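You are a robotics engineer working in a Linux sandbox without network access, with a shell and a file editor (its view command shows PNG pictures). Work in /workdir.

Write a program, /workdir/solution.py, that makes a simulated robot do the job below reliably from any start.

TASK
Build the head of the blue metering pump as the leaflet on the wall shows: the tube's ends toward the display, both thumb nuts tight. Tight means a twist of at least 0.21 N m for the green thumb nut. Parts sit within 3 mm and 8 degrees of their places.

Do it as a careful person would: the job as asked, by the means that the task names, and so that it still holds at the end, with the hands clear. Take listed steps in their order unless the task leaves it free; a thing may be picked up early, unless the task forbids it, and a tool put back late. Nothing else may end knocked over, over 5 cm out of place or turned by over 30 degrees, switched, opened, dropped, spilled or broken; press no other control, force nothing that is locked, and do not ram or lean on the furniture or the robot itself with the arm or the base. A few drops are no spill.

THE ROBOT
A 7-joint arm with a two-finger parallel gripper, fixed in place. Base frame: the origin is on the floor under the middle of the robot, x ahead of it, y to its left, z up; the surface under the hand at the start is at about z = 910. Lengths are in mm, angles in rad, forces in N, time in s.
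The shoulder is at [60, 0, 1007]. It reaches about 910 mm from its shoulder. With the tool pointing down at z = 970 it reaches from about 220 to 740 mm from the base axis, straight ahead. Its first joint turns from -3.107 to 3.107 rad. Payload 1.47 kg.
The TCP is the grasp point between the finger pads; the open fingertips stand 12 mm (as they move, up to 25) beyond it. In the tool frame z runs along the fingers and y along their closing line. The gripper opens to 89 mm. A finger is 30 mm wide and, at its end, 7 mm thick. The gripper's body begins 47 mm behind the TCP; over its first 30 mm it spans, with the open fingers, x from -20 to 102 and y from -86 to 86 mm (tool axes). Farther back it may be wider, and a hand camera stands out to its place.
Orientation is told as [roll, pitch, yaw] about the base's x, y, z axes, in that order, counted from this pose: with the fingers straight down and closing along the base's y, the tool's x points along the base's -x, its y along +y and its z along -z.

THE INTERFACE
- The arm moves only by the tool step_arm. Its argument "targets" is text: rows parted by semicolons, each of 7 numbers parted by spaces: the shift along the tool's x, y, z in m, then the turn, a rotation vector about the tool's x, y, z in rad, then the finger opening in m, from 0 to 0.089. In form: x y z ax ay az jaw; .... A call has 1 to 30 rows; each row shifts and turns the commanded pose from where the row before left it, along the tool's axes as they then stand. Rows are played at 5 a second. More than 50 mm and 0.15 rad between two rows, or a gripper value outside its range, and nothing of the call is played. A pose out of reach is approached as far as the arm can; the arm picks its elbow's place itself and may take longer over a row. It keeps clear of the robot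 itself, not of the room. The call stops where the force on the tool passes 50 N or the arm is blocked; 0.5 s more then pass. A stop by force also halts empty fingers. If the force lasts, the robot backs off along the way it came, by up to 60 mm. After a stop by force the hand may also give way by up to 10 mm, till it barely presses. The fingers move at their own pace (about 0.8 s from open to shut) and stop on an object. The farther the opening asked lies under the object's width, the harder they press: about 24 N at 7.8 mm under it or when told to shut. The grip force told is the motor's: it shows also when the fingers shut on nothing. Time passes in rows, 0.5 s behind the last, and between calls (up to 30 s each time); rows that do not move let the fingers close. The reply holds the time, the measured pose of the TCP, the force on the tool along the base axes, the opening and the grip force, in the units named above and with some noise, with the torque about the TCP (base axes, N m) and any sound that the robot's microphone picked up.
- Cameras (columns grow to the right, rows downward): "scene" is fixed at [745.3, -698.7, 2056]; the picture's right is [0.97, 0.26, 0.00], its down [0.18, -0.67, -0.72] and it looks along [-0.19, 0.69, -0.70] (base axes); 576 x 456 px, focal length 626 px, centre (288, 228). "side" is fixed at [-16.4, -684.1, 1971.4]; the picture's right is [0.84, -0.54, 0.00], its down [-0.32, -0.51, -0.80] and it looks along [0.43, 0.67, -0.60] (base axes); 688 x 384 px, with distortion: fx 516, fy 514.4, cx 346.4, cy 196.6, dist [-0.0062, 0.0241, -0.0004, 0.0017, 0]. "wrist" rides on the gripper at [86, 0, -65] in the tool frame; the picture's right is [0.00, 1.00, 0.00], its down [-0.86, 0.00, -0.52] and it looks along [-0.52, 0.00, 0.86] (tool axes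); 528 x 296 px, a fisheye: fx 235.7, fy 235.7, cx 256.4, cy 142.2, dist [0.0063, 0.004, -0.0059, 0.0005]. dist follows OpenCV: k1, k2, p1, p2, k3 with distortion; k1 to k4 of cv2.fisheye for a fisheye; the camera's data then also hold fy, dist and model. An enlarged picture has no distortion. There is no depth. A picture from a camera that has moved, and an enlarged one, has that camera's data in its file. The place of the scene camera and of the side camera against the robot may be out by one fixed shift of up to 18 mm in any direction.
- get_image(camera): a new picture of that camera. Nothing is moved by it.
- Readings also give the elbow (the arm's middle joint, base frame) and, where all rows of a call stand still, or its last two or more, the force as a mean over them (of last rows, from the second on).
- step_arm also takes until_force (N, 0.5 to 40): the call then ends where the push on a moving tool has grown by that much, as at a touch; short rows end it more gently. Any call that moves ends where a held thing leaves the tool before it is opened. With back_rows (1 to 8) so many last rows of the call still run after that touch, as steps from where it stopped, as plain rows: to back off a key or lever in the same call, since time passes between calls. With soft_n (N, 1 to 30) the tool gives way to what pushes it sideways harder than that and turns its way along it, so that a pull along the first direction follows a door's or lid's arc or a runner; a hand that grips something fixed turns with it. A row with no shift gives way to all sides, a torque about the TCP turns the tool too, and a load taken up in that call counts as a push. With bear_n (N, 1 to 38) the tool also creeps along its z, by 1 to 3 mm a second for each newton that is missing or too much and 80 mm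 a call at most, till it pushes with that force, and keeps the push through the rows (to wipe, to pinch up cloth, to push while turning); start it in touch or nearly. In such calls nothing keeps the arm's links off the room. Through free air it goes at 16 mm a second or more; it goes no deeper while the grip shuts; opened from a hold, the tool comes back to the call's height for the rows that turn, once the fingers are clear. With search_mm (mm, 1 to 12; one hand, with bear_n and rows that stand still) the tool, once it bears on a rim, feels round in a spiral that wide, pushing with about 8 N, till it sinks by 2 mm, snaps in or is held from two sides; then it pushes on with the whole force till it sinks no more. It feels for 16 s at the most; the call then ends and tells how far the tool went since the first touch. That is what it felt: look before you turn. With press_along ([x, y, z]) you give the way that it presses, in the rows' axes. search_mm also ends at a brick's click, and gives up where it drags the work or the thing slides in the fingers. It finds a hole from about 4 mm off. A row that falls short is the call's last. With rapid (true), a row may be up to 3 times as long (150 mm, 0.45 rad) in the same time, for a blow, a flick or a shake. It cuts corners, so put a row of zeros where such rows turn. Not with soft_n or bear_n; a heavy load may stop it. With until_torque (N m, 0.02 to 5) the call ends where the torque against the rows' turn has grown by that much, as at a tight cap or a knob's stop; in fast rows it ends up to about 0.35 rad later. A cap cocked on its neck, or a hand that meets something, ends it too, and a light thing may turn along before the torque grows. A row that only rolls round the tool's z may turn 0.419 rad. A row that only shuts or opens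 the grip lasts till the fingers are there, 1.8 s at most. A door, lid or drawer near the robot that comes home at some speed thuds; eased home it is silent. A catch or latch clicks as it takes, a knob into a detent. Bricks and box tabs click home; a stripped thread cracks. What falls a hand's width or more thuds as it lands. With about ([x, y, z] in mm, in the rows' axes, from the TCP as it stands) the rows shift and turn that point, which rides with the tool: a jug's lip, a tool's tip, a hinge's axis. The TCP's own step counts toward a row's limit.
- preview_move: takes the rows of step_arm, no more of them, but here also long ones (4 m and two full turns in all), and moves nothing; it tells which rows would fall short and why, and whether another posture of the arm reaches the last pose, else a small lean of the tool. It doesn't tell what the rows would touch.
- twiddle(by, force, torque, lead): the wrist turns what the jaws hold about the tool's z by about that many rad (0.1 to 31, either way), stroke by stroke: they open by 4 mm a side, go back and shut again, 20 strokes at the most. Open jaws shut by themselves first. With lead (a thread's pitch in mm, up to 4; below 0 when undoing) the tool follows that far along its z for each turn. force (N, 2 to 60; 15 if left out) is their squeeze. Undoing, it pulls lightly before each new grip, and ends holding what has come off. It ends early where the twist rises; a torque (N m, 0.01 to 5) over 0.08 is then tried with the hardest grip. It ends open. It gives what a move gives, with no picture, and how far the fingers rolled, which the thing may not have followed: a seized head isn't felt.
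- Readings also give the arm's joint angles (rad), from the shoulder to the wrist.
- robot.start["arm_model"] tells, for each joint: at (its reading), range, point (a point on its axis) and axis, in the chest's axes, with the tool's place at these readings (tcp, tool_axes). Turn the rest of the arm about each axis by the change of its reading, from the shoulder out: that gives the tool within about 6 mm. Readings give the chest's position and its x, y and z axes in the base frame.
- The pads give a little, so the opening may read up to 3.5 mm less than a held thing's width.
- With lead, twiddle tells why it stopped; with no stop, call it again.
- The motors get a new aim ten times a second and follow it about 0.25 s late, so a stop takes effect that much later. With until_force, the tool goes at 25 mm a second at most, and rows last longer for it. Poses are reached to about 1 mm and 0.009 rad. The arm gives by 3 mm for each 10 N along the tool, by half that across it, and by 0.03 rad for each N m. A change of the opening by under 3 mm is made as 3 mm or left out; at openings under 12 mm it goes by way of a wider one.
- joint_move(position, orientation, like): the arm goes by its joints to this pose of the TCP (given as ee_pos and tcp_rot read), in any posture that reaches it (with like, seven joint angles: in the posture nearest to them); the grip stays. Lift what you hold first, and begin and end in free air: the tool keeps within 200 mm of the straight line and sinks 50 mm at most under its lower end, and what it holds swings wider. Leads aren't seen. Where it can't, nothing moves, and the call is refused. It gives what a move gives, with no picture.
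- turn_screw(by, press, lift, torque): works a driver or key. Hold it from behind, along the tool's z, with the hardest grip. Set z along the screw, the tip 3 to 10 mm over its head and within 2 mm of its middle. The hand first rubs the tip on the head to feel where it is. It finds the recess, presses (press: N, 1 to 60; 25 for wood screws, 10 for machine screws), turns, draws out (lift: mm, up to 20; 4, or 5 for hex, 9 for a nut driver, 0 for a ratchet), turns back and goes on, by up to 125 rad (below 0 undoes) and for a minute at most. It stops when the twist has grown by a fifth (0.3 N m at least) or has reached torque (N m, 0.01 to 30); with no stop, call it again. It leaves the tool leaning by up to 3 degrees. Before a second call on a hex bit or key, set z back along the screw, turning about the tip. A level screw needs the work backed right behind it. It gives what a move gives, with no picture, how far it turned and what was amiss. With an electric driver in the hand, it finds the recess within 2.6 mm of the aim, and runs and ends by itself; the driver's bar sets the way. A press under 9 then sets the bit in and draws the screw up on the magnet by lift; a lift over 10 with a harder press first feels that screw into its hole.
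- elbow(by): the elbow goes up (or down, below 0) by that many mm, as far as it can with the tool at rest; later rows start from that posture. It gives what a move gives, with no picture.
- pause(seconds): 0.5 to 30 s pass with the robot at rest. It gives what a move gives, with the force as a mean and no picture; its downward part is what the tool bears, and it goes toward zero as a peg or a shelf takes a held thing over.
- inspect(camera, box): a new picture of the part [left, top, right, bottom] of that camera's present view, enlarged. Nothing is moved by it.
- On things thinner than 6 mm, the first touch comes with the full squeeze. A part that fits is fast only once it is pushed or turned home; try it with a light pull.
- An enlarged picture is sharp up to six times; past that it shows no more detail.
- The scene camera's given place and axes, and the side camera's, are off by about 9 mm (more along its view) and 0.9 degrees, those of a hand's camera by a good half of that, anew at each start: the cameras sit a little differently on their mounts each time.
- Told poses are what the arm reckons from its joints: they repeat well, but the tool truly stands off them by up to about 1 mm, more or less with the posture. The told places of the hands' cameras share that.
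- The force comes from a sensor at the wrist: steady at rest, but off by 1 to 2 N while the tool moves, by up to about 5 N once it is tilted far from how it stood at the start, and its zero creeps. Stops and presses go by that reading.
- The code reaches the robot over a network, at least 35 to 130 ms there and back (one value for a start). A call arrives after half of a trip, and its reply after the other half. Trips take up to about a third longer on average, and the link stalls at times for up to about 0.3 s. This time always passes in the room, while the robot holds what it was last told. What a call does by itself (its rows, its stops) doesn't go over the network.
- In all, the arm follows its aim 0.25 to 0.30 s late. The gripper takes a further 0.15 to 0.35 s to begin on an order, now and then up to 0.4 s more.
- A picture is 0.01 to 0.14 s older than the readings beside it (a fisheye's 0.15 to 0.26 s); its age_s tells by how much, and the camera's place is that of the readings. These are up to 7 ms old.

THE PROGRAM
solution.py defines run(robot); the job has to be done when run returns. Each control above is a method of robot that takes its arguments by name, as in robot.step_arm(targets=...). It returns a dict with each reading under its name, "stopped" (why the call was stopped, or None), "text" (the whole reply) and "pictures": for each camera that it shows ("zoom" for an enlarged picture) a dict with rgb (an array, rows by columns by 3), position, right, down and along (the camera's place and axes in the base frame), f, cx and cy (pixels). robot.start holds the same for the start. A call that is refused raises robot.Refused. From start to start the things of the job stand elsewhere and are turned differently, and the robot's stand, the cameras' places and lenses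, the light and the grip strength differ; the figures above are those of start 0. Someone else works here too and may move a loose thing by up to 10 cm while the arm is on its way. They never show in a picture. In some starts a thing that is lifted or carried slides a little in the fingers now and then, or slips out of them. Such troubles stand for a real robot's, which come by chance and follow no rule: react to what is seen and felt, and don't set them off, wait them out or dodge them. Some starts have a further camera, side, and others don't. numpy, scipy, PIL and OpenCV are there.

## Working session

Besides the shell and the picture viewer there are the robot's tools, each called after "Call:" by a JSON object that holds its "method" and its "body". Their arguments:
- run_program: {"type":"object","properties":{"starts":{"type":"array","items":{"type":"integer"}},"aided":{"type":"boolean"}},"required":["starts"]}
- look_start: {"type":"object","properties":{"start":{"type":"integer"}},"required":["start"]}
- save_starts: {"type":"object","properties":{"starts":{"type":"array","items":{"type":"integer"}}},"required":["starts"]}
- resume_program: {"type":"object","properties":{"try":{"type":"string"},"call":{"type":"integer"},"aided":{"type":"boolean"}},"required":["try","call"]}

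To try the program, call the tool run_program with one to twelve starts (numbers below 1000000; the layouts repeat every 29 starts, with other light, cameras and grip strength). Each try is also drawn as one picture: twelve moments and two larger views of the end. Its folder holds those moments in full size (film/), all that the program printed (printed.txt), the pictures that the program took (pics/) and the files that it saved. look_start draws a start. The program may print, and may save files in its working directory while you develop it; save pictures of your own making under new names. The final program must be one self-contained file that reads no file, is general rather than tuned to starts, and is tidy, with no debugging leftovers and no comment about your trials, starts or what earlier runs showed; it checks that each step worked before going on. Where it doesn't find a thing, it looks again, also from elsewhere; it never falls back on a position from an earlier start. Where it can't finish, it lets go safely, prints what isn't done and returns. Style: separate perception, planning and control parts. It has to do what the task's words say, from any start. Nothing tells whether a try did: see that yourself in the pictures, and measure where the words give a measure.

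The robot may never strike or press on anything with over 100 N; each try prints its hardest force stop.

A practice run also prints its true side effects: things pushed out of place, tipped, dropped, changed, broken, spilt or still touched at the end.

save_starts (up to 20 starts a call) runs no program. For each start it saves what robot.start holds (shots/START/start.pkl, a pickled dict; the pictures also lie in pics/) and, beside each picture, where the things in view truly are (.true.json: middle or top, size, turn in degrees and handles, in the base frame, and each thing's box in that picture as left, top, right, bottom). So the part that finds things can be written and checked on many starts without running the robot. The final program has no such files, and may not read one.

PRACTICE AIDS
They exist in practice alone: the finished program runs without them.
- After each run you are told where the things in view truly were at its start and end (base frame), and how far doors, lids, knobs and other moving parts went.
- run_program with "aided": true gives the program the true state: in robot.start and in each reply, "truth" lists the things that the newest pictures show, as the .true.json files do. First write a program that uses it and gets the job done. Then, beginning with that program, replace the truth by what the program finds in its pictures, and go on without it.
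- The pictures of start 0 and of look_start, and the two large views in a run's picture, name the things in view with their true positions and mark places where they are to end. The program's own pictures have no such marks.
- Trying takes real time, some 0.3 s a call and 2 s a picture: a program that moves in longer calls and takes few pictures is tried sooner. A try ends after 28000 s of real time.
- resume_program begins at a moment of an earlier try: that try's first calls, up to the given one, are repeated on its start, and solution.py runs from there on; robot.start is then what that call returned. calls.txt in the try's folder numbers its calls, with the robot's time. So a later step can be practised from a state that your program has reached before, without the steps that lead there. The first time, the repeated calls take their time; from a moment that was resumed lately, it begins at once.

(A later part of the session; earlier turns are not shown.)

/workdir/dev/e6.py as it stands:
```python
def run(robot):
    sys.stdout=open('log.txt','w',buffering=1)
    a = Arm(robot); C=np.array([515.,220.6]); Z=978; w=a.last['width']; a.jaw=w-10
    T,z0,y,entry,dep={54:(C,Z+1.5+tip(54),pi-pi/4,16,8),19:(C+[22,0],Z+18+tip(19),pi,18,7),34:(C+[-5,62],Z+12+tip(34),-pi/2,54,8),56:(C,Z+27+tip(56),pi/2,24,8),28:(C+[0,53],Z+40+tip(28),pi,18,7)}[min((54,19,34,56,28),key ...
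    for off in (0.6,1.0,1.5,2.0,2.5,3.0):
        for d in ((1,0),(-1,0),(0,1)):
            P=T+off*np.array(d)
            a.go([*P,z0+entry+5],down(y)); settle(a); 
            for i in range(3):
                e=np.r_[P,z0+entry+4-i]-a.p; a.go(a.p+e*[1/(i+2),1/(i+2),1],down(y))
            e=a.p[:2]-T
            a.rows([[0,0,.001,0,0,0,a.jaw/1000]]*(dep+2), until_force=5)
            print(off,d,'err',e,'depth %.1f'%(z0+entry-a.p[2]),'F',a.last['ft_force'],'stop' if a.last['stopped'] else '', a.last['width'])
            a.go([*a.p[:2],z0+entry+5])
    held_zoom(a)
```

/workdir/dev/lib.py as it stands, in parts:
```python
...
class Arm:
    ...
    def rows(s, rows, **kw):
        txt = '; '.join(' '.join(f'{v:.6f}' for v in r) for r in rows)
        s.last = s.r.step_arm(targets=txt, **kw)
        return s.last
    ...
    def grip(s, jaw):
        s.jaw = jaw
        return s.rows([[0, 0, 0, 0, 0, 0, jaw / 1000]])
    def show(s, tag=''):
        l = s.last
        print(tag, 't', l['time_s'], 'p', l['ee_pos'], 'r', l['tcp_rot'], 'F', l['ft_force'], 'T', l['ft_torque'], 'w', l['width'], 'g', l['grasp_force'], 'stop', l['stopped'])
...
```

Call:
{"method": "resume_program", "body": {"try": "007_start0", "call": 169}}

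```text
start 0: the program ran to its end; ended at 231 s after 30 calls; force stops 0; side effects: pump cassette is still touched; picture: runs/013_start0/film.png
truly, at the start (base frame, mm): yellow pump rotor middle [412.0, 350.0, 924.0], turned 43.0 degrees; pump roller middle [457.0, 104.0, 919.0], turned -21.0 degrees; pump roller middle [312.0, 78.0, 919.0], turned -62.0 degrees; pump roller middle [274.0, 333.0, 919.0], turned 169.0 degrees; pump roller middle [547.0, 19.0, 919.0], turned 140.0 degrees; red tube cassette middle [458.0, 492.0, 925.0], turned 81.0 degrees; clear pump cover middle [635.0, 305.0, 931.0], turned -92.0 degrees; green thumb nut middle [368.0, 218.0, 918.0], turned -67.0 degrees; green thumb nut middle [390.0, 138.0, 918.0], turned -67.0 degrees; dirty beaker middle [580.0, -90.0, 946.0], turned -30.0 degrees
truly, at the end (base frame, mm): yellow pump rotor middle [515.0, 220.0, 992.0], turned 1.0 degrees; pump roller middle [537.0, 221.0, 997.0], turned 73.0 degrees; pump roller middle [514.0, 242.0, 997.0], turned -63.0 degrees; pump roller middle [493.0, 220.0, 997.0], turned 164.0 degrees; pump roller middle [515.0, 199.0, 997.0], turned -134.0 degrees; red tube cassette middle [516.0, 220.0, 1052.0], turned -90.0 degrees; clear pump cover middle [635.0, 305.0, 931.0], turned -92.0 degrees; green thumb nut middle [368.0, 218.0, 918.0], turned -67.0 degrees; green thumb nut middle [390.0, 138.0, 918.0], turned -67.0 degrees; metering pump middle [515.0, 220.0, 971.0], turned -90.0 degrees; cover rest middle [635.0, 305.0, 919.0], turned -92.0 degrees; kitchen scale tare button middle [714.0, 365.0, 929.0], slid to -0.0 (shut 0.0, open 2.0); medium measuring cylinder middle [750.0, 180.0, 1010.0], turned -90.0 degrees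; top wide drawer middle [472.0, 225.0, 752.0], slid to 0.0 (shut 0.0, open 420.0); kitchen scale middle [800.0, 420.0, 919.0], turned -90.0 degrees; dirty beaker middle [580.0, -90.0, 946.0], turned -30.0 degrees
truly, parts that move: kitchen scale tare button slides from 0 (shut) to 2 (open) mm: -0 at the start, -0 to -0 on the way, -0 at the end; top wide drawer slides from 0 (shut) to 420 (open) mm: 0 at the start, 0 to 0 on the way, 0 at the end
```

Call:
{"method": "resume_program", "body": {"try": "007_start0", "call": 236}}

```text
start 0: the program ran to its end; ended at 327 s after 30 calls; force stops 0; side effects: none; picture: runs/014_start0/film.png
truly, at the start (base frame, mm): yellow pump rotor middle [412.0, 350.0, 924.0], turned 43.0 degrees; pump roller middle [457.0, 104.0, 919.0], turned -21.0 degrees; pump roller middle [312.0, 78.0, 919.0], turned -62.0 degrees; pump roller middle [274.0, 333.0, 919.0], turned 169.0 degrees; pump roller middle [547.0, 19.0, 919.0], turned 140.0 degrees; red tube cassette middle [458.0, 492.0, 925.0], turned 81.0 degrees; clear pump cover middle [635.0, 305.0, 931.0], turned -92.0 degrees; green thumb nut middle [368.0, 218.0, 918.0], turned -67.0 degrees; green thumb nut middle [390.0, 138.0, 918.0], turned -67.0 degrees; dirty beaker middle [580.0, -90.0, 946.0], turned -30.0 degrees
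truly, at the end (base frame, mm): yellow pump rotor middle [515.0, 221.0, 992.0], turned 0.0 degrees; pump roller middle [537.0, 221.0, 997.0], turned 72.0 degrees; pump roller middle [515.0, 243.0, 997.0], turned -65.0 degrees; pump roller middle [493.0, 221.0, 997.0], turned 163.0 degrees; pump roller middle [515.0, 199.0, 997.0], turned -136.0 degrees; red tube cassette middle [516.0, 222.0, 993.0], turned -90.0 degrees; clear pump cover middle [515.0, 221.0, 1011.0], turned -90.0 degrees; green thumb nut middle [515.0, 274.0, 1028.0], turned 126.0 degrees; green thumb nut middle [390.0, 138.0, 918.0], turned -67.0 degrees; metering pump middle [515.0, 221.0, 971.0], turned -90.0 degrees; cover rest middle [635.0, 305.0, 919.0], turned -92.0 degrees; kitchen scale tare button middle [714.0, 365.0, 929.0], slid to -0.0 (shut 0.0, open 2.0); medium measuring cylinder middle [750.0, 180.0, 1010.0], turned -90.0 degrees; top wide drawer middle [472.0, 225.0, 752.0], slid to 0.0 (shut 0.0, open 420.0); kitchen scale middle [800.0, 420.0, 919.0], turned -90.0 degrees; dirty beaker middle [580.0, -90.0, 946.0], turned -30.0 degrees
truly, parts that move: kitchen scale tare button slides from 0 (shut) to 2 (open) mm: -0 at the start, -0 to -0 on the way, -0 at the end; top wide drawer slides from 0 (shut) to 420 (open) mm: 0 at the start, 0 to 0 on the way, 0 at the end
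```

```bash
cd /workdir; for r in 013 014; do echo $r; cat runs/${r}_start0/log.txt | grep -v -e 'joint angles' -e elbow -e chest; done
```

```text
013
2 (1, 0) err [1.7 0. ] depth -0.0 F [-0.4, -0.5, 0.4] stop 33.9
time_s: 199.1
ee_pos: [509.1, 282.4, 1044.8]
tcp_rot: [0.007, 0.002, -1.569]
ft_force: [-0.4, -0.7, 0.6]
mean force: [-0.23, -0.65, 3.44]
ft_torque: [0.08, -0.01, -0.01]
width: 33.9
grasp_force: 23.2
joints allow a turn about the tool's z of: [4.014, -2.618]
the tool went since the first touch: [-2.7, -0.5, -24.0]
stopped in row 2: it sank and bears again, or is held from two sides; the commanded pose is now the measured one
  err [-0.9 -0.2] depth 24.0
2 (0, 1) err [0.4 2.4] depth 0.0 F [-0.6, -0.4, 0.3] stop 33.9
time_s: 214.3
ee_pos: [509.7, 282.0, 1014.5]
tcp_rot: [-0.002, 0.005, -1.569]
ft_force: [-0.3, 0.1, 0.6]
mean force: [-0.28, -0.38, 2.04]
ft_torque: [0.09, -0.02, -0.01]
width: 33.9
grasp_force: 23.0
joints allow a turn about the tool's z of: [4.014, -2.618]
the tool went since the first touch: [-0.8, -3.0, -54.0]
stopped in row 2: it sank and bears again, or is held from two sides; the commanded pose is now the measured one
  err [-0.3 -0.6] depth 54.2
3 (-1, 0) err [-3.4 -0.3] depth 0.0 F [0.1, -0.5, 0.6] stop 33.9
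time_s: 229.9
ee_pos: [509.3, 281.6, 1014.7]
tcp_rot: [-0.002, 0.0, -1.567]
ft_force: [0.0, 0.0, 0.3]
mean force: [-0.15, -0.39, 2.12]
ft_torque: [0.1, -0.03, -0.01]
width: 33.9
grasp_force: 23.0
joints allow a turn about the tool's z of: [4.014, -2.618]
the tool went since the first touch: [2.6, -0.8, -53.9]
stopped in row 2: it sank and bears again, or is held from two sides; the commanded pose is now the measured one
  err [-0.7 -1. ] depth 54.0
014
2 (1, 0) err [2.  0.8] depth 0.7 F [-0.2, -0.5, 0.8] stop 27.5
time_s: 277.6
ee_pos: [515.3, 273.2, 1049.2]
tcp_rot: [0.002, -0.002, -3.136]
ft_force: [-0.4, -0.9, 0.5]
mean force: [-1.95, -1.47, 3.69]
ft_torque: [0.14, 0.0, 0.0]
width: 27.5
grasp_force: 20.6
joints allow a turn about the tool's z of: [2.443, -3.665]
the tool went since the first touch: [-1.1, -0.2, -11.1]
stopped in row 2: it sank and bears again, or is held from two sides; the commanded pose is now the measured one
  err [ 0.3 -0.4] depth 12.0
STOPPED stopped in row 1: the held thing left the tool; the commanded pose is now the measured one
2 (0, 1) err [0.2 1.9] depth -0.3 F [-0.5, -0.6, 0.9] stop 18.0
time_s: 301.3
ee_pos: [514.5, 269.6, 1061.1]
tcp_rot: [-0.004, 0.002, -3.142]
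ft_force: [0.0, -0.6, 5.9]
mean force: [-0.21, -0.73, 6.06]
ft_torque: [0.1, -0.07, -0.01]
width: 17.7
grasp_force: 0.0
joints allow a turn about the tool's z of: [2.443, -3.665]
the tool went since the first touch: [-0.9, -6.5, 0.0]
  err [-0.5 -4. ] depth 0.1
3 (-1, 0) err [-3.   0.4] depth 0.0 F [0.0, -0.8, 1.1] stop 17.7
time_s: 324.9
ee_pos: [512.0, 274.2, 1061.2]
tcp_rot: [0.004, 0.009, 3.135]
ft_force: [-0.3, -0.9, 6.9]
mean force: [-0.21, -0.57, 6.43]
ft_torque: [0.19, -0.04, -0.02]
width: 17.7
grasp_force: 0.0
joints allow a turn about the tool's z of: [2.443, -3.665]
the tool went since the first touch: [-0.4, -0.2, 0.0]
  err [-3.   0.6] depth 0.0
```

```bash
cd /workdir; python3 - <<'E'
s=open('dev/e6.py').read()
i=s.index('def run(robot):')
open('dev/e8.py','w').write(s[:i]+'''def run(robot):
    sys.stdout=open('log.txt','w',buffering=1)
    a = Arm(robot); print(a.last['text']); a.jaw=a.last['width']
    r=robot.get_image(camera='wrist'); print(r.keys()); print(r.get('truth'))
    a.last=robot.pause(seconds=1); print(a.last['text'])
    a.grip(0); a.show('grip')
    for i in range(16):
        a.rows([[0,0,0,0,0,0.015,0]]+[[0]*7]*2); a.show('turn'); 
    for i in range(4):
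        a.rows([[0,0,0,0,0,-0.015,0]]+[[0]*7]*2); a.show('back'); 
    a.grip(40); a.show('open')
    r=robot.get_image(camera='wrist'); print(r.get('truth'))
''')
E
cat dev/lib.py dev/e8.py > solution.py
```

```text
(no output)
```

Call:
{"method": "resume_program", "body": {"try": "007_start0", "call": 248, "aided": true}}

```text
start 0: the program ran to its end; ended at 462 s after 25 calls; force stops 0; side effects: none; picture: runs/015_start0/film.png
truly, at the start (base frame, mm): yellow pump rotor middle [412.0, 350.0, 924.0], turned 43.0 degrees; pump roller middle [457.0, 104.0, 919.0], turned -21.0 degrees; pump roller middle [312.0, 78.0, 919.0], turned -62.0 degrees; pump roller middle [274.0, 333.0, 919.0], turned 169.0 degrees; pump roller middle [547.0, 19.0, 919.0], turned 140.0 degrees; red tube cassette middle [458.0, 492.0, 925.0], turned 81.0 degrees; clear pump cover middle [635.0, 305.0, 931.0], turned -92.0 degrees; green thumb nut middle [368.0, 218.0, 918.0], turned -67.0 degrees; green thumb nut middle [390.0, 138.0, 918.0], turned -67.0 degrees; dirty beaker middle [580.0, -90.0, 946.0], turned -30.0 degrees
truly, at the end (base frame, mm): yellow pump rotor middle [515.0, 220.0, 992.0], turned 1.0 degrees; pump roller middle [537.0, 221.0, 997.0], turned 73.0 degrees; pump roller middle [514.0, 242.0, 997.0], turned -63.0 degrees; pump roller middle [493.0, 220.0, 997.0], turned 164.0 degrees; pump roller middle [515.0, 199.0, 997.0], turned -134.0 degrees; red tube cassette middle [516.0, 220.0, 993.0], turned -90.0 degrees; clear pump cover middle [515.0, 220.0, 1011.0], turned -90.0 degrees; green thumb nut middle [515.0, 273.0, 1022.0], turned 118.0 degrees; green thumb nut middle [390.0, 138.0, 918.0], turned -67.0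 degrees; metering pump middle [515.0, 220.0, 971.0], turned -90.0 degrees; cover rest middle [635.0, 305.0, 919.0], turned -92.0 degrees; kitchen scale tare button middle [714.0, 365.0, 929.0], slid to -0.0 (shut 0.0, open 2.0); medium measuring cylinder middle [750.0, 180.0, 1010.0], turned -90.0 degrees; top wide drawer middle [472.0, 225.0, 752.0], slid to 0.0 (shut 0.0, open 420.0); kitchen scale middle [800.0, 420.0, 919.0], turned -90.0 degrees; dirty beaker middle [580.0, -90.0, 946.0], turned -30.0 degrees
truly, parts that move: kitchen scale tare button slides from 0 (shut) to 2 (open) mm: -0 at the start, -0 to -0 on the way, -0 at the end; top wide drawer slides from 0 (shut) to 420 (open) mm: 0 at the start, 0 to 0 on the way, 0 at the end
```

```bash
cd /workdir; cat runs/015_start0/log.txt | cut -c1-1500
```

```text
time_s: 435.3
ee_pos: [515.0, 273.7, 1043.6]
tcp_rot: [0.007, 0.009, -2.313]
ft_force: [-0.4, -0.6, 0.7]
mean force: [-0.52, -0.22, 0.62]
ft_torque: [0.08, -0.06, 0.0]
width: 41.5
grasp_force: 0.0
joint angles: [0.291, 0.176, 0.281, 1.616, -0.054, 1.346, -0.25]
elbow: [153.1, 43.0, 1286.9]
chest position: [-0.2, 0.1, 1007.0]
chest axes: [[1.0, 0.0, 0.0], [0.0, 1.0, 0.0], [0.0, 0.0, 1.0]]
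fingers rolled: 4.067
strokes: 4
stopped: the twist at the wrist rose to the torque asked for
dict_keys(['stopped', 'text', 'taken', 'truth', 'pictures'])
[{'name': 'yellow pump rotor', 'centre': [515.0, 220.0, 992.0], 'size': [54.0, 54.0, 28.0], 'yaw': 1.0, 'tilt': 0, 'foot_top_z': [978.0, 1006.0]}, {'name': 'pump roller', 'centre': [537.0, 221.0, 997.0], 'size': [19.0, 19.0, 18.0], 'yaw': 73.0, 'tilt': 0, 'foot_top_z': [988.0, 1006.0]}, {'name': 'pump roller', 'centre': [514.0, 242.0, 997.0], 'size': [19.0, 19.0, 18.0], 'yaw': -63.0, 'tilt': 0, 'foot_top_z': [988.0, 1006.0]}, {'name': 'pump roller', 'centre': [493.0, 220.0, 997.0], 'size': [19.0, 19.0, 18.0], 'yaw': 164.0, 'tilt': 0, 'foot_top_z': [988.0, 1006.0]}, {'name': 'pump roller', 'centre': [515.0, 199.0, 997.0], 'size': [19.0, 19.0, 18.0], 'yaw': -134.0, 'tilt': 0, 'foot_top_z': [988.0, 1006.0]}, {'name': 'red tube cassette', 'centre': [516.0, 220.0, 993.0], 'size': [128.0, 94.0, 30.0], 'yaw': -90.0, 'tilt': 0, 'foot_top_z': [978.0, 1008.0]}, {'name': 'clear pump cover', 'centre': [515.0, 220.0, 1011.0], 'size': [128.0, 56.0, 6.0], 'yaw': -90.0, 'tilt': 0, 'foot_top_z': [1008.0, 1014.0]}, {'name': 'green thumb nut', 'centre': [515.0, 273.0, 1022.0], 'size': [28.0, 28.0, 16.0], 'yaw': 122.0, 'tilt': 0, 'foot_top_z': [1014.0, 1030.0]}, {'name': 'green thumb nut', 'centre': [390.0, 138.0, 918.0], 'size': [28.0, 28.0, 16.0], 'yaw': -67.0, 'tilt': 0, 'foot_top_z': [910.0, 926.0]}, {'name': 'metering pump', 'centre': [515.0, 220.0, 971.0], 'size': [150.0, 125.0, 122.0], 'yaw': -90.0, 'tilt': 0, 'foot_top_z': [910.0, 1032.0]}, {'name': 'cover rest', 'centre': [635.0, 305.0,
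time_s: 436.9
ee_pos: [515.0, 273.7, 1043.6]
tcp_rot: [0.007, 0.009, -2.313]
ft_force: [-0.4, -0.4, 0.6]
mean force: [-0.58, -0.47, 0.63]
ft_torque: [0.06, -0.06, 0.0]
width: 41.5
grasp_force: 0.1
joint angles: [0.291, 0.176, 0.281, 1.616, -0.054, 1.346, -0.25]
elbow: [153.1, 43.0, 1286.9]
chest position: [-0.2, 0.1, 1007.0]
chest axes: [[1.0, 0.0, 0.0], [0.0, 1.0, 0.0], [0.0, 0.0, 1.0]]
grip t 438.2 p [515.0, 273.8, 1043.6] r [0.007, 0.009, -2.313] F [-1.6, -0.7, 1.4] T [0.13, 0.05, 0.0] w 27.3 g 23.7 stop None
turn t 439.4 p [515.0, 273.8, 1043.6] r [0.005, 0.007, -2.316] F [-0.5, -0.7, 0.7] T [0.0, -0.13, 0.24] w 27.3 g 23.9 stop None
turn t 440.5 p [515.1, 273.7, 1043.6] r [0.006, 0.007, -2.332] F [-0.6, -1.0, 0.8] T [0.13, -0.16, 0.16] w 27.3 g 23.8 stop None
turn t 441.6 p [515.1, 273.7, 1043.6] r [0.005, 0.005, -2.346] F [0.3, -0.6, 0.6] T [0.01, -0.07, 0.24] w 27.3 g 23.9 stop None
turn t 442.8 p [515.1, 273.7, 1043.6] r [0.005, 0.009, -2.361] F [-0.2, -1.4, 0.6] T [0.12, -0.08, 0.26] w 27.3 g 24.2 stop None
turn t 443.9 p [515.1, 273.7, 1043.6] r [0.005, 0.007, -2.374] F [-0.7, -1.0, 1.1] T [-0.03, -0.1, 0.22] w 27.3 g 23.5 stop None
turn t 445.1 p [515.1, 273.7, 1043.6] r [0.005, 0.005, -2.393] F [-0.3, -0.7, 0.9] T [0.05, -0.09, 0.35] w 27.3 g 23.9 stop None
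turn t 446.2 p [515.1, 273.7, 1043.6] r [0.005, 0.005, -2.405] F [-0.4, -0.9, 1.3] T [0.09, -0.04, 0.21] w 27.3 g 23.9 stop None
turn t 447.4 p [515.1, 273.7, 1043.6] r [0.007, 0.01, -2.421] F [-0.7, -1.1, 1.8] T [0.15, 0.01, 0.38] w 27.3 g 23.7 stop None
turn t 448.5 p [515.1, 273.7, 1043.5] r [0.007, 0.009, -2.433] F [0.5, -0.6, 0.6] T [0.26, 0.01, 0.27] w 27.3 g 23.8 stop None
turn t 449.7 p [515.1, 273.7, 1043.5] r [0.007, 0.009, -2.452] F [-0.3, -0.9, 1.2] T [0.02, -0.08, 0.32] w 27.5 g 24.3 stop None
turn t 450.8 p [515.1, 273.7, 1043.5] r [0.007, 0.007, -2.464] F [0.0, -0.5, 0.8] T [0.0, -0.12, 0.35] w 27.5 g 24.2 stop None
turn t 452.0 p [515.1, 273.7, 1043.5] r [0.007, 0.007, -2.478] F [-0.2, -0.6, 1.4] T [-0.03, -0.06, 0.21] w 27.5 g 23.8 stop None
turn t 453.1 p [515.1, 273.6, 1043.5] r [0.005, 0.005, -2.494] F [0.1, -0.8, 0.8] T [0.22, 0.04, 0.24] w 27.5 g 24.4 stop None
turn t 454.3 p [515.0, 273.6, 1043.5] r [0.007, 0.012, -2.513] F [-0.5, -0.5, 1.4] T [0.14, -0.05, 0.19] w 27.5 g 23.6 stop None
turn t 455.4 p [515.0, 273.6, 1043.5] r [0.009, 0.012, -2.526] F [-0.4, -0.7, 1.0] T [0.02, -0.06, 0.23] w 27.5 g 24.0 stop None
turn t 456.6 p [515.1, 273.6, 1043.5] r [0.007, 0.01, -2.543] F [-0.1, -0.5, 0.7] T [0.16, -0.01, 0.18] w 27.5 g 23.7 stop None
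back t 457.7 p [515.1, 273.6, 1043.5] r [0.007, 0.01, -2.536] F [-1.2, -0.4, 1.3] T [0.17, -0.05, 0.0] w 27.5 g 23.4 stop None
back t 458.9 p [515.1, 273.6, 1043.5] r [0.007, 0.009, -2.524] F [-0.5, -0.4, 0.7] T [0.1, -0.08, -0.09] w 27.5 g 23.7 stop None
back t 460.0 p [515.1, 273.6, 1043.5] r [0.005, 0.009, -2.506] F [-0.8, -0.6, 2.7] T [0.08, 0.01, -0.06] w 27.5 g 23.8 stop None
back t 461.1 p [515.1, 273.7, 1043.5] r [0.005, 0.009, -2.489] F [-0.2, 0.0, 0.8] T [-0.1, -0.07, 0.04] w 27.5 g 24.0 stop None
open t 462.3 p [515.1, 273.7, 1043.4] r [0.005, 0.009, -2.489] F [-0.4, -0.3, 0.8] T [0.05, -0.05, -0.01] w 39.7 g 0.0 stop None
[{'name': 'yellow pump rotor', 'centre': [515.0, 220.0, 992.0], 'size': [54.0, 54.0, 28.0], 'yaw': 1.0, 'tilt': 0, 'foot_top_z': [978.0, 1006.0]}, {'name': 'pump roller', 'centre': [537.0, 221.0, 997.0], 'size': [19.0, 19.0, 18.0], 'yaw': 73.0, 'tilt': 0, 'foot_top_z': [988.0, 1006.0]}, {'name': 'pump roller', 'centre': [514.0, 242.0, 997.0], 'size': [19.0, 19.0, 18.0], 'yaw': -63.0, 'tilt': 0, 'foot_top_z': [988.0, 1006.0]}, {'name': 'pump roller', 'centre': [493.0, 220.0, 997.0], 'size': [19.0, 19.0, 18.0], 'yaw': 164.0, 'tilt': 0, 'foot_top_z': [988.0, 1006.0]}, {'name': 'pump roller', 'centre': [515.0, 199.0, 997.0], 'size': [19.0, 19.0, 18.0], 'yaw': -134.0, 'tilt': 0, 'foot_top_z': [988.0, 1006.0]}, {'name': 'red tube cassette', 'centre': [516.0, 220.0, 993.0], 'size': [128.0, 94.0, 30.0], 'yaw': -90.0, 'tilt': 0, 'foot_top_z': [978.0, 1008.0]}, {'name': 'clear pump cover', 'centre': [515.0, 220.0, 1011.0], 'size': [128.0, 56.0, 6.0], 'yaw': -90.0, 'tilt': 0, 'foot_top_z': [1008.0, 1014.0]}, {'name': 'green thumb nut', 'centre': [515.0, 273.0, 1022.0], 'size': [28.0, 28.0, 16.0], 'yaw': 118.0, 'tilt': 0, 'foot_top_z': [1014.0, 1030.0]},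 {'name': 'green thumb nut', 'centre': [390.0, 138.0, 918.0], 'size': [28.0, 28.0, 16.0], 'yaw': -67.0, 'tilt': 0, 'foot_top_z': [910.0, 926.0]}, {'name': 'metering pump', 'centre': [515.0, 220.0, 971.0], 'size': [150.0, 125.0, 122.0], 'yaw': -90.0, 'tilt': 0, 'foot_top_z': [910.0, 1032.0]}, {'name': 'cover rest', 'centre': [635.0, 305.0,
```

```bash
cd /workdir; python3 - <<'E'
s=open('dev/e6.py').read()
i=s.index('def run(robot):')
open('dev/e8.py','w').write(s[:i]+'''def run(robot):
    sys.stdout=open('log.txt','w',buffering=1)
    a = Arm(robot); print(a.last['text']); a.jaw=a.last['width']
    def nut():
        r=robot.get_image(camera='wrist'); t=[t for t in r['truth'] if 'nut' in t['name'] and t['centre'][2]>1000]; return t[0]['yaw'],t[0]['centre']
    print(nut())
    a.last=robot.twiddle(by=25,lead=1.0); print(a.last['text']); print(nut()); a.jaw=a.last['width']
    a.rows([[0,0,0,0,0,-.3,a.jaw/1000]]*2)
    a.grip(0); a.show('grip')
    for i in range(22):
        a.rows([[0,0,0,0,0,0.06,0]]+[[0]*7]*1); T=[a.last['ft_torque'][2]]
        for k in range(4): T.append(robot.pause(seconds=.5)['ft_torque'][2])
        print('hand %.1f'%np.degrees(a.last['tcp_rot'][2]), 'T %.3f'%np.mean(T), T, nut(), a.last['width'], a.last['ft_force'])
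    a.grip(40); a.show('open')
''')
E
cat dev/lib.py dev/e8.py > solution.py
```

```text
(no output)
```

Call:
{"method": "resume_program", "body": {"try": "007_start0", "call": 246, "aided": true}}

```text
start 0: the program ran to its end; ended at 593 s after 138 calls; force stops 0; side effects: none; picture: runs/016_start0/film.png
truly, at the start (base frame, mm): yellow pump rotor middle [412.0, 350.0, 924.0], turned 43.0 degrees; pump roller middle [457.0, 104.0, 919.0], turned -21.0 degrees; pump roller middle [312.0, 78.0, 919.0], turned -62.0 degrees; pump roller middle [274.0, 333.0, 919.0], turned 169.0 degrees; pump roller middle [547.0, 19.0, 919.0], turned 140.0 degrees; red tube cassette middle [458.0, 492.0, 925.0], turned 81.0 degrees; clear pump cover middle [635.0, 305.0, 931.0], turned -92.0 degrees; green thumb nut middle [368.0, 218.0, 918.0], turned -67.0 degrees; green thumb nut middle [390.0, 138.0, 918.0], turned -67.0 degrees; dirty beaker middle [580.0, -90.0, 946.0], turned -30.0 degrees
truly, at the end (base frame, mm): yellow pump rotor middle [515.0, 220.0, 992.0], turned 1.0 degrees; pump roller middle [537.0, 221.0, 997.0], turned 73.0 degrees; pump roller middle [514.0, 242.0, 997.0], turned -63.0 degrees; pump roller middle [493.0, 220.0, 997.0], turned 164.0 degrees; pump roller middle [515.0, 199.0, 997.0], turned -134.0 degrees; red tube cassette middle [516.0, 220.0, 993.0], turned -90.0 degrees; clear pump cover middle [515.0, 220.0, 1011.0], turned -90.0 degrees; green thumb nut middle [515.0, 273.0, 1022.0], turned 116.0 degrees; green thumb nut middle [390.0, 138.0, 918.0], turned -67.0 degrees; metering pump middle [515.0, 220.0, 971.0], turned -90.0 degrees; cover rest middle [635.0, 305.0, 919.0], turned -92.0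 degrees; kitchen scale tare button middle [714.0, 365.0, 929.0], slid to -0.0 (shut 0.0, open 2.0); medium measuring cylinder middle [750.0, 180.0, 1010.0], turned -90.0 degrees; top wide drawer middle [472.0, 225.0, 752.0], slid to 0.0 (shut 0.0, open 420.0); kitchen scale middle [800.0, 420.0, 919.0], turned -90.0 degrees; dirty beaker middle [580.0, -90.0, 946.0], turned -30.0 degrees
truly, parts that move: kitchen scale tare button slides from 0 (shut) to 2 (open) mm: -0 at the start, -0 to -0 on the way, -0 at the end; top wide drawer slides from 0 (shut) to 420 (open) mm: 0 at the start, 0 to 0 on the way, 0 at the end
```

```bash
cd /workdir; cat runs/016_start0/log.txt | cut -c1-300
```

```text
time_s: 400.6
ee_pos: [514.4, 273.2, 1044.1]
tcp_rot: [-0.012, -0.005, 1.026]
ft_force: [-0.1, -0.7, 0.5]
mean force: [-0.19, -0.69, 0.47]
ft_torque: [0.1, -0.02, -0.01]
width: 41.2
grasp_force: 0.0
joint angles: [0.471, 0.168, 0.08, 1.618, -0.023, 1.346, 2.67]
elbow: [148.1, 49.0, 1286.9]
chest position: [-0.2, 0.1, 1007.0]
chest axes: [[1.0, 0.0, 0.0], [0.0, 1.0, 0.0], [0.0, 0.0, 1.0]]
fingers rolled: 15.708
strokes: 6
(14.0, [515.0, 273.0, 1023.0])
time_s: 473.0
ee_pos: [514.5, 272.8, 1043.7]
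tcp_rot: [0.002, 0.001, -1.318]
ft_force: [-0.2, -0.8, 0.8]
mean force: [-0.23, -0.61, 0.66]
ft_torque: [0.11, -0.04, -0.01]
width: 41.5
grasp_force: 0.1
joint angles: [0.232, 0.185, 0.346, 1.607, -0.061, 1.36, -1.241]
elbow: [156.2, 41.3, 1286.0]
chest position: [-0.2, 0.1, 1007.0]
chest axes: [[1.0, 0.0, 0.0], [0.0, 1.0, 0.0], [0.0, 0.0, 1.0]]
fingers rolled: 8.657
strokes: 9
stopped: it turns too hard, or the strokes slip, at about 0.47 N m
(120.0, [515.0, 273.0, 1022.0])
grip t 475.4 p [514.7, 273.0, 1043.8] r [0.002, 0.002, -0.721] F [0.1, -0.7, 1.6] T [0.1, -0.01, -0.02] w 27.3 g 23.2 stop None
hand -44.0 T 0.108 [0.15, 0.14, 0.08, 0.14, 0.03] (120.0, [515.0, 273.0, 1022.0]) 27.3 [-0.6, -0.3, 0.9]
hand -47.6 T 0.192 [0.39, 0.19, 0.15, 0.12, 0.11] (119.0, [515.0, 273.0, 1022.0]) 27.3 [0.9, -0.3, 0.5]
hand -50.9 T 0.186 [0.3, 0.19, 0.17, 0.14, 0.13] (119.0, [515.0, 273.0, 1022.0]) 27.5 [0.1, -0.1, 0.8]
hand -54.5 T 0.162 [0.29, 0.16, 0.14, 0.13, 0.09] (118.0, [515.0, 273.0, 1022.0]) 27.5 [-0.4, 0.0, 0.7]
hand -57.8 T 0.136 [0.23, 0.16, 0.12, 0.11, 0.06] (118.0, [515.0, 273.0, 1022.0]) 28.1 [-1.4, -0.6, 1.1]
hand -61.5 T 0.056 [0.14, 0.14, 0.02, 0.01, -0.03] (118.0, [515.0, 273.0, 1022.0]) 28.1 [-0.8, -1.1, 0.6]
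hand -65.2 T 0.016 [0.06, 0.03, 0.01, 0.0, -0.02] (118.0, [515.0, 273.0, 1022.0]) 28.1 [-0.3, -1.2, 0.3]
hand -68.4 T -0.026 [0.03, -0.03, -0.05, -0.04, -0.04] (118.0, [515.0, 273.0, 1022.0]) 27.5 [0.2, 2.4, -0.5]
hand -72.1 T -0.062 [0.0, -0.04, -0.06, -0.1, -0.11] (118.0, [515.0, 273.0, 1022.0]) 27.5 [-1.0, 0.4, -0.5]
hand -75.3 T 0.056 [0.12, 0.1, 0.05, 0.05, -0.04] (118.0, [515.0, 273.0, 1022.0]) 27.3 [-0.5, -0.6, -0.8]
hand -78.6 T 0.116 [0.18, 0.09, 0.11, 0.07, 0.13] (118.0, [515.0, 273.0, 1022.0]) 27.3 [0.3, 0.2, 0.5]
hand -82.0 T 0.162 [0.27, 0.17, 0.12, 0.12, 0.13] (117.0, [515.0, 273.0, 1022.0]) 27.5 [-0.4, -0.8, 1.4]
hand -85.3 T 0.150 [0.31, 0.17, 0.08, 0.07, 0.12] (117.0, [515.0, 273.0, 1022.0]) 27.5 [-0.3, 0.1, 0.6]
hand -88.9 T 0.110 [0.18, 0.13, 0.13, 0.05, 0.06] (117.0, [515.0, 273.0, 1022.0]) 28.1 [-2.2, -1.5, 2.4]
hand -92.2 T 0.080 [0.21, 0.1, 0.06, 0.03, 0.0] (117.0, [515.0, 273.0, 1022.0]) 28.1 [0.3, -0.2, 0.3]
hand -96.0 T 0.058 [0.19, 0.1, 0.04, 0.0, -0.04] (117.0, [515.0, 273.0, 1022.0]) 28.1 [0.3, -0.5, 0.4]
hand -99.4 T 0.024 [0.15, 0.03, 0.03, -0.04, -0.05] (117.0, [515.0, 273.0, 1022.0]) 27.5 [0.1, -0.8, 0.7]
hand -102.8 T -0.050 [0.07, -0.06, -0.09, -0.05, -0.12] (117.0, [515.0, 273.0, 1022.0]) 27.5 [-0.3, -0.8, 1.2]
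hand -106.1 T 0.064 [0.17, 0.05, 0.02, 0.0, 0.08] (117.0, [515.0, 273.0, 1022.0]) 27.3 [-0.4, -1.0, 0.6]
hand -109.4 T 0.194 [0.33, 0.24, 0.12, 0.17, 0.11] (117.0, [515.0, 273.0, 1022.0]) 27.3 [0.6, -0.6, 0.7]
hand -112.7 T 0.180 [0.35, 0.13, 0.13, 0.1, 0.19] (116.0, [515.0, 273.0, 1022.0]) 27.5 [-0.2, -0.6, 1.6]
hand -116.2 T 0.136 [0.3, 0.1, 0.1, 0.11, 0.07] (116.0, [515.0, 273.0, 1022.0]) 27.5 [-1.1, -0.8, 1.8]
open t 592.7 p [514.5, 272.9, 1043.3] r [0.0, 0.002, -2.042] F [-0.2, -0.5, 0.4] T [0.06, -0.03, 0.0] w 39.7 g 0.1 stop None
```

```bash
cd /workdir; python3 - <<'E'
s=open('dev/e6.py').read()
i=s.index('def run(robot):')
open('dev/e8.py','w').write(s[:i]+'''def run(robot):
    sys.stdout=open('log.txt','w',buffering=1)
    a = Arm(robot); a.jaw=a.last['width']
    def nut():
        r=robot.get_image(camera='wrist'); t=[t for t in r['truth'] if 'nut' in t['name'] and t['centre'][2]>1000]; return t[0]['yaw'],t[0]['centre']
    print(nut())
    a.grip(0); a.show('grip')
    for i in range(8):
        a.rows([[0,0,0.00005,0,0,0.2,0]]*2); print('hand %.1f'%np.degrees(a.last['tcp_rot'][2]), a.last['ft_torque'], nut(), a.last['width'], a.last['ft_force'])
    for i in range(34):
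        a.rows([[0,0,0,0,0,0.05,0]]); T=[a.last['ft_torque'][2]]
        print('hand %.1f'%np.degrees(a.last['tcp_rot'][2]), T, nut(), a.last['width'], a.last['ft_force'])
    a.grip(40); a.show('open')
''')
E
cat dev/lib.py dev/e8.py > solution.py
```

```text
(no output)
```

Call:
{"method": "resume_program", "body": {"try": "007_start0", "call": 246, "aided": true}}

```text
start 0: the program ran to its end; ended at 438 s after 87 calls; force stops 0; side effects: none; picture: runs/017_start0/film.png
truly, at the start (base frame, mm): yellow pump rotor middle [412.0, 350.0, 924.0], turned 43.0 degrees; pump roller middle [457.0, 104.0, 919.0], turned -21.0 degrees; pump roller middle [312.0, 78.0, 919.0], turned -62.0 degrees; pump roller middle [274.0, 333.0, 919.0], turned 169.0 degrees; pump roller middle [547.0, 19.0, 919.0], turned 140.0 degrees; red tube cassette middle [458.0, 492.0, 925.0], turned 81.0 degrees; clear pump cover middle [635.0, 305.0, 931.0], turned -92.0 degrees; green thumb nut middle [368.0, 218.0, 918.0], turned -67.0 degrees; green thumb nut middle [390.0, 138.0, 918.0], turned -67.0 degrees; dirty beaker middle [580.0, -90.0, 946.0], turned -30.0 degrees
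truly, at the end (base frame, mm): yellow pump rotor middle [515.0, 221.0, 992.0], turned 2.0 degrees; pump roller middle [537.0, 221.0, 997.0], turned 73.0 degrees; pump roller middle [514.0, 243.0, 997.0], turned -63.0 degrees; pump roller middle [493.0, 220.0, 997.0], turned 165.0 degrees; pump roller middle [515.0, 199.0, 997.0], turned -134.0 degrees; red tube cassette middle [516.0, 220.0, 993.0], turned -90.0 degrees; clear pump cover middle [515.0, 221.0, 1011.0], turned -90.0 degrees; green thumb nut middle [515.0, 273.0, 1022.0], turned -53.0 degrees; green thumb nut middle [390.0, 138.0, 918.0], turned -67.0 degrees; metering pump middle [515.0, 220.0, 971.0], turned -90.0 degrees; cover rest middle [635.0, 305.0, 919.0], turned -92.0 degrees; kitchen scale tare button middle [714.0, 365.0, 929.0], slid to -0.0 (shut 0.0, open 2.0); medium measuring cylinder middle [750.0, 180.0, 1010.0], turned -90.0 degrees; top wide drawer middle [472.0, 225.0, 752.0], slid to 0.0 (shut 0.0, open 420.0); kitchen scale middle [800.0, 420.0, 919.0], turned -90.0 degrees; dirty beaker middle [580.0, -90.0, 946.0], turned -30.0 degrees
truly, parts that move: kitchen scale tare button slides from 0 (shut) to 2 (open) mm: -0 at the start, -0 to -0 on the way, -0 at the end; top wide drawer slides from 0 (shut) to 420 (open) mm: 0 at the start, 0 to 0 on the way, 0 at the end
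```

```bash
cd /workdir; cat runs/017_start0/log.txt | cut -c1-300
```

```text
(14.0, [515.0, 273.0, 1023.0])
grip t 402.0 p [514.4, 273.2, 1044.2] r [-0.011, -0.007, 1.026] F [-0.1, -0.7, 0.8] T [0.11, 0.01, -0.01] w 27.3 g 23.6 stop None
hand 36.2 [0.1, -0.01, 0.0] (-8.0, [515.0, 273.0, 1022.0]) 27.3 [-0.3, -0.5, 0.2]
hand 13.3 [0.11, 0.04, 0.0] (-31.0, [515.0, 273.0, 1022.0]) 27.3 [1.4, 0.0, 0.7]
hand -7.6 [0.26, -0.02, -0.03] (-52.0, [515.0, 274.0, 1022.0]) 27.3 [-0.1, -1.6, 2.0]
hand -7.7 [0.18, -0.02, 0.0] (-52.0, [515.0, 274.0, 1022.0]) 26.7 [-0.4, -0.1, 3.1]
hand -7.7 [0.17, -0.04, 0.01] (-52.0, [515.0, 274.0, 1022.0]) 26.7 [-0.5, -0.1, 3.1]
hand -7.7 [0.19, -0.02, 0.0] (-52.0, [515.0, 274.0, 1022.0]) 26.7 [-0.3, -0.1, 3.2]
hand -7.7 [0.17, -0.04, 0.0] (-52.0, [515.0, 274.0, 1022.0]) 26.7 [-0.5, -0.1, 3.2]
hand -7.7 [0.17, -0.02, 0.0] (-52.0, [515.0, 274.0, 1022.0]) 26.7 [-0.3, -0.1, 3.3]
hand -8.1 [0.03] (-53.0, [515.0, 274.0, 1022.0]) 26.7 [0.1, 0.7, 4.3]
hand -8.1 [0.02] (-53.0, [515.0, 274.0, 1022.0]) 26.7 [0.4, 0.8, 4.9]
hand -8.1 [0.0] (-53.0, [515.0, 274.0, 1022.0]) 26.7 [0.3, 0.8, 4.5]
hand -8.2 [0.01] (-53.0, [515.0, 274.0, 1022.0]) 27.3 [0.4, 0.6, 5.0]
hand -8.2 [0.0] (-53.0, [515.0, 274.0, 1022.0]) 27.3 [0.5, 0.9, 4.5]
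hand -8.2 [-0.01] (-53.0, [515.0, 274.0, 1022.0]) 27.3 [0.4, 0.9, 4.9]
hand -8.2 [-0.01] (-53.0, [515.0, 274.0, 1022.0]) 27.3 [0.5, 0.7, 4.8]
hand -8.2 [-0.01] (-53.0, [515.0, 274.0, 1022.0]) 27.3 [0.2, 0.8, 4.6]
hand -8.2 [0.0] (-53.0, [515.0, 274.0, 1022.0]) 27.3 [0.4, 1.1, 4.7]
hand -8.2 [-0.02] (-53.0, [515.0, 274.0, 1022.0]) 27.3 [0.5, 0.8, 4.6]
hand -8.2 [-0.02] (-53.0, [515.0, 274.0, 1022.0]) 27.3 [0.4, 1.0, 4.9]
hand -8.2 [-0.02] (-53.0, [515.0, 274.0, 1022.0]) 27.3 [0.5, 1.2, 4.8]
hand -8.2 [-0.01] (-53.0, [515.0, 274.0, 1022.0]) 27.3 [0.5, 0.9, 4.9]
hand -8.2 [-0.01] (-53.0, [515.0, 274.0, 1022.0]) 27.3 [0.5, 1.0, 4.9]
hand -8.2 [-0.01] (-53.0, [515.0, 273.0, 1022.0]) 27.3 [0.4, 1.1, 4.7]
hand -8.2 [-0.02] (-53.0, [515.0, 273.0, 1022.0]) 27.3 [0.4, 1.0, 5.0]
hand -8.2 [-0.02] (-53.0, [515.0, 273.0, 1022.0]) 27.3 [0.6, 0.9, 4.9]
hand -8.2 [-0.02] (-53.0, [515.0, 273.0, 1022.0]) 27.3 [0.5, 1.0, 5.0]
hand -8.2 [-0.02] (-53.0, [515.0, 273.0, 1022.0]) 27.3 [0.2, 0.8, 5.0]
hand -8.2 [-0.02] (-53.0, [515.0, 273.0, 1022.0]) 27.3 [0.7, 1.1, 4.8]
hand -8.2 [-0.02] (-53.0, [515.0, 273.0, 1022.0]) 27.3 [0.8, 0.8, 5.1]
hand -8.2 [0.0] (-53.0, [515.0, 273.0, 1022.0]) 27.3 [0.8, 1.0, 4.9]
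hand -8.2 [-0.01] (-53.0, [515.0, 273.0, 1022.0]) 27.3 [0.5, 1.2, 5.1]
hand -8.2 [-0.01] (-53.0, [515.0, 273.0, 1022.0]) 27.3 [0.5, 1.0, 5.1]
hand -8.2 [-0.02] (-53.0, [515.0, 273.0, 1022.0]) 27.3 [0.6, 0.9, 4.9]
hand -8.2 [-0.02] (-53.0, [515.0, 273.0, 1022.0]) 27.3 [0.4, 0.9, 5.2]
hand -8.2 [0.0] (-53.0, [515.0, 273.0, 1022.0]) 27.3 [0.6, 1.0, 5.0]
hand -8.2 [0.0] (-53.0, [515.0, 273.0, 1022.0]) 27.3 [0.8, 0.9, 5.0]
hand -8.2 [0.0] (-53.0, [515.0, 273.0, 1022.0]) 27.3 [0.8, 0.8, 5.1]
hand -8.2 [0.0] (-53.0, [515.0, 273.0, 1022.0]) 27.3 [0.9, 1.0, 5.0]
hand -8.2 [-0.01] (-53.0, [515.0, 273.0, 1022.0]) 27.3 [1.0, 1.2, 5.2]
hand -8.2 [-0.01] (-53.0, [515.0, 273.0, 1022.0]) 27.3 [1.1, 1.2, 5.3]
hand -8.2 [-0.02] (-53.0, [515.0, 273.0, 1022.0]) 27.3 [0.8, 1.1, 5.2]
hand -8.2 [-0.01] (-53.0, [515.0, 273.0, 1022.0]) 27.3 [1.0, 1.1, 5.1]
open t 438.1 p [514.3, 273.7, 1044.3] r [0.0, -0.012, -0.143] F [-0.2, -0.8, 0.6] T [0.12, -0.03, 0.0] w 40.3 g 0.0 stop None
```

```bash
cd /workdir; sed -i "s/    a.grip(0); a.show('grip')/    a.rows([[0,0,0,0,0,-0.3927,a.jaw\/1000]]*12); settle(a); a.go([514.8,273.4,1044],down(yaw_of(a))); a.grip(0); a.show('grip')/; s/for i in range(8):/for i in range(9):/; s/range(34)/range(26)/" dev/e8.py; cat dev/lib.py dev/e8.py > solution.py
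```

```text
(no output)
```

Call:
{"method": "resume_program", "body": {"try": "007_start0", "call": 246, "aided": true}}

```text
start 0: the program ran to its end; ended at 439 s after 76 calls; force stops 0; side effects: none; picture: runs/018_start0/film.png
truly, at the start (base frame, mm): yellow pump rotor middle [412.0, 350.0, 924.0], turned 43.0 degrees; pump roller middle [457.0, 104.0, 919.0], turned -21.0 degrees; pump roller middle [312.0, 78.0, 919.0], turned -62.0 degrees; pump roller middle [274.0, 333.0, 919.0], turned 169.0 degrees; pump roller middle [547.0, 19.0, 919.0], turned 140.0 degrees; red tube cassette middle [458.0, 492.0, 925.0], turned 81.0 degrees; clear pump cover middle [635.0, 305.0, 931.0], turned -92.0 degrees; green thumb nut middle [368.0, 218.0, 918.0], turned -67.0 degrees; green thumb nut middle [390.0, 138.0, 918.0], turned -67.0 degrees; dirty beaker middle [580.0, -90.0, 946.0], turned -30.0 degrees
truly, at the end (base frame, mm): yellow pump rotor middle [515.0, 220.0, 992.0], turned 1.0 degrees; pump roller middle [537.0, 221.0, 997.0], turned 73.0 degrees; pump roller middle [514.0, 242.0, 997.0], turned -63.0 degrees; pump roller middle [493.0, 220.0, 997.0], turned 164.0 degrees; pump roller middle [515.0, 199.0, 997.0], turned -134.0 degrees; red tube cassette middle [516.0, 220.0, 993.0], turned -90.0 degrees; clear pump cover middle [515.0, 220.0, 1011.0], turned -90.0 degrees; green thumb nut middle [515.0, 273.0, 1022.0], turned 119.0 degrees; green thumb nut middle [390.0, 138.0, 918.0], turned -67.0 degrees; metering pump middle [515.0, 220.0, 971.0], turned -90.0 degrees; cover rest middle [635.0, 305.0, 919.0], turned -92.0 degrees; kitchen scale tare button middle [714.0, 365.0, 929.0], slid to -0.0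 (shut 0.0, open 2.0); medium measuring cylinder middle [750.0, 180.0, 1010.0], turned -90.0 degrees; top wide drawer middle [472.0, 225.0, 752.0], slid to 0.0 (shut 0.0, open 420.0); kitchen scale middle [800.0, 420.0, 919.0], turned -90.0 degrees; dirty beaker middle [580.0, -90.0, 946.0], turned -30.0 degrees
truly, parts that move: kitchen scale tare button slides from 0 (shut) to 2 (open) mm: -0 at the start, -0 to -0 on the way, -0 at the end; top wide drawer slides from 0 (shut) to 420 (open) mm: 0 at the start, 0 to 0 on the way, 0 at the end
```

```bash
cd /workdir; cat runs/018_start0/log.txt | cut -c1-300
```

```text
(14.0, [515.0, 273.0, 1023.0])
grip t 406.4 p [514.6, 273.3, 1044.0] r [-0.004, 0.002, -0.543] F [-1.4, -1.9, 0.8] T [0.06, 0.02, -0.02] w 27.3 g 23.8 stop None
hand -53.9 [0.05, -0.01, -0.02] (-9.0, [515.0, 273.0, 1022.0]) 27.3 [-0.1, -0.5, 0.5]
hand -76.9 [0.02, -0.04, 0.02] (-31.0, [515.0, 273.0, 1022.0]) 27.3 [-0.1, -0.2, 0.4]
hand -100.0 [0.06, -0.01, 0.03] (-55.0, [515.0, 273.0, 1022.0]) 27.3 [-0.2, -0.9, 2.3]
hand -122.7 [0.06, 0.0, 0.02] (-77.0, [515.0, 273.0, 1022.0]) 27.3 [0.3, -0.7, 2.9]
hand -145.8 [0.06, -0.04, 0.02] (-100.0, [515.0, 273.0, 1022.0]) 27.3 [-0.1, -0.5, 2.8]
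hand -168.7 [0.07, -0.06, -0.03] (-123.0, [515.0, 273.0, 1022.0]) 27.3 [-0.5, -0.1, 3.2]
hand 168.5 [0.1, -0.02, 0.02] (-146.0, [515.0, 273.0, 1022.0]) 27.3 [-0.3, -0.3, 3.3]
hand 145.6 [0.03, -0.05, 0.01] (-169.0, [515.0, 273.0, 1022.0]) 27.3 [-0.5, -1.4, 3.3]
hand 122.8 [0.1, -0.24, 0.02] (168.0, [515.0, 273.0, 1022.0]) 27.3 [-1.1, -2.9, 3.2]
hand 120.0 [0.02] (165.0, [515.0, 273.0, 1022.0]) 27.3 [0.3, -2.2, 2.9]
hand 117.1 [0.01] (162.0, [515.0, 273.0, 1022.0]) 27.3 [-1.1, -3.5, 4.0]
hand 114.2 [0.0] (160.0, [515.0, 273.0, 1022.0]) 27.3 [-0.5, -3.5, 3.9]
hand 111.4 [0.04] (157.0, [515.0, 273.0, 1022.0]) 27.3 [0.8, -2.7, 3.0]
hand 108.6 [0.05] (154.0, [515.0, 273.0, 1022.0]) 27.3 [1.7, -2.4, 2.8]
hand 106.0 [0.05] (151.0, [515.0, 273.0, 1022.0]) 27.3 [0.5, -1.7, 3.8]
hand 102.8 [0.07] (148.0, [515.0, 273.0, 1022.0]) 27.3 [1.9, -0.5, 2.5]
hand 100.1 [0.05] (145.0, [515.0, 273.0, 1022.0]) 27.3 [-0.3, -1.4, 3.4]
hand 97.1 [0.14] (143.0, [515.0, 273.0, 1022.0]) 27.3 [-1.3, -3.1, 5.0]
hand 94.4 [0.17] (140.0, [515.0, 273.0, 1022.0]) 27.3 [0.5, -2.4, 3.3]
hand 91.8 [0.17] (137.0, [515.0, 273.0, 1022.0]) 27.3 [0.2, -1.3, 3.5]
hand 88.8 [0.19] (135.0, [515.0, 273.0, 1022.0]) 27.3 [0.6, -0.5, 2.9]
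hand 86.1 [0.21] (132.0, [515.0, 273.0, 1022.0]) 27.3 [1.0, -0.7, 3.3]
hand 83.4 [0.24] (129.0, [515.0, 273.0, 1022.0]) 27.3 [0.6, -0.9, 3.6]
hand 80.6 [0.27] (127.0, [515.0, 273.0, 1022.0]) 27.3 [-0.3, -1.4, 4.1]
hand 77.8 [0.33] (125.0, [515.0, 273.0, 1022.0]) 27.3 [0.3, -1.0, 4.0]
hand 74.6 [0.39] (122.0, [515.0, 273.0, 1022.0]) 27.3 [0.2, -1.2, 4.2]
hand 72.0 [0.35] (120.0, [515.0, 273.0, 1022.0]) 27.3 [0.1, -0.7, 4.7]
hand 69.1 [0.36] (119.0, [515.0, 273.0, 1022.0]) 27.5 [1.0, -0.1, 3.1]
hand 66.0 [0.28] (119.0, [515.0, 273.0, 1022.0]) 27.5 [0.3, -0.4, 3.6]
hand 63.2 [0.24] (119.0, [515.0, 273.0, 1022.0]) 28.1 [0.0, -0.2, 3.0]
hand 60.3 [0.25] (119.0, [515.0, 273.0, 1022.0]) 28.1 [0.7, 0.3, 2.0]
hand 57.3 [0.13] (119.0, [515.0, 273.0, 1022.0]) 28.1 [0.9, -0.3, 0.3]
hand 54.3 [0.09] (119.0, [515.0, 273.0, 1022.0]) 27.5 [-0.2, -0.6, 1.5]
hand 51.5 [0.1] (119.0, [515.0, 273.0, 1022.0]) 27.5 [-0.8, -0.7, 0.8]
hand 48.3 [-0.09] (119.0, [515.0, 273.0, 1022.0]) 27.3 [-0.7, -0.7, 0.7]
open t 438.7 p [515.4, 273.4, 1042.0] r [0.004, 0.005, 0.843] F [-0.2, -0.7, 0.7] T [0.1, -0.04, -0.01] w 40.3 g 0.1 stop None
```

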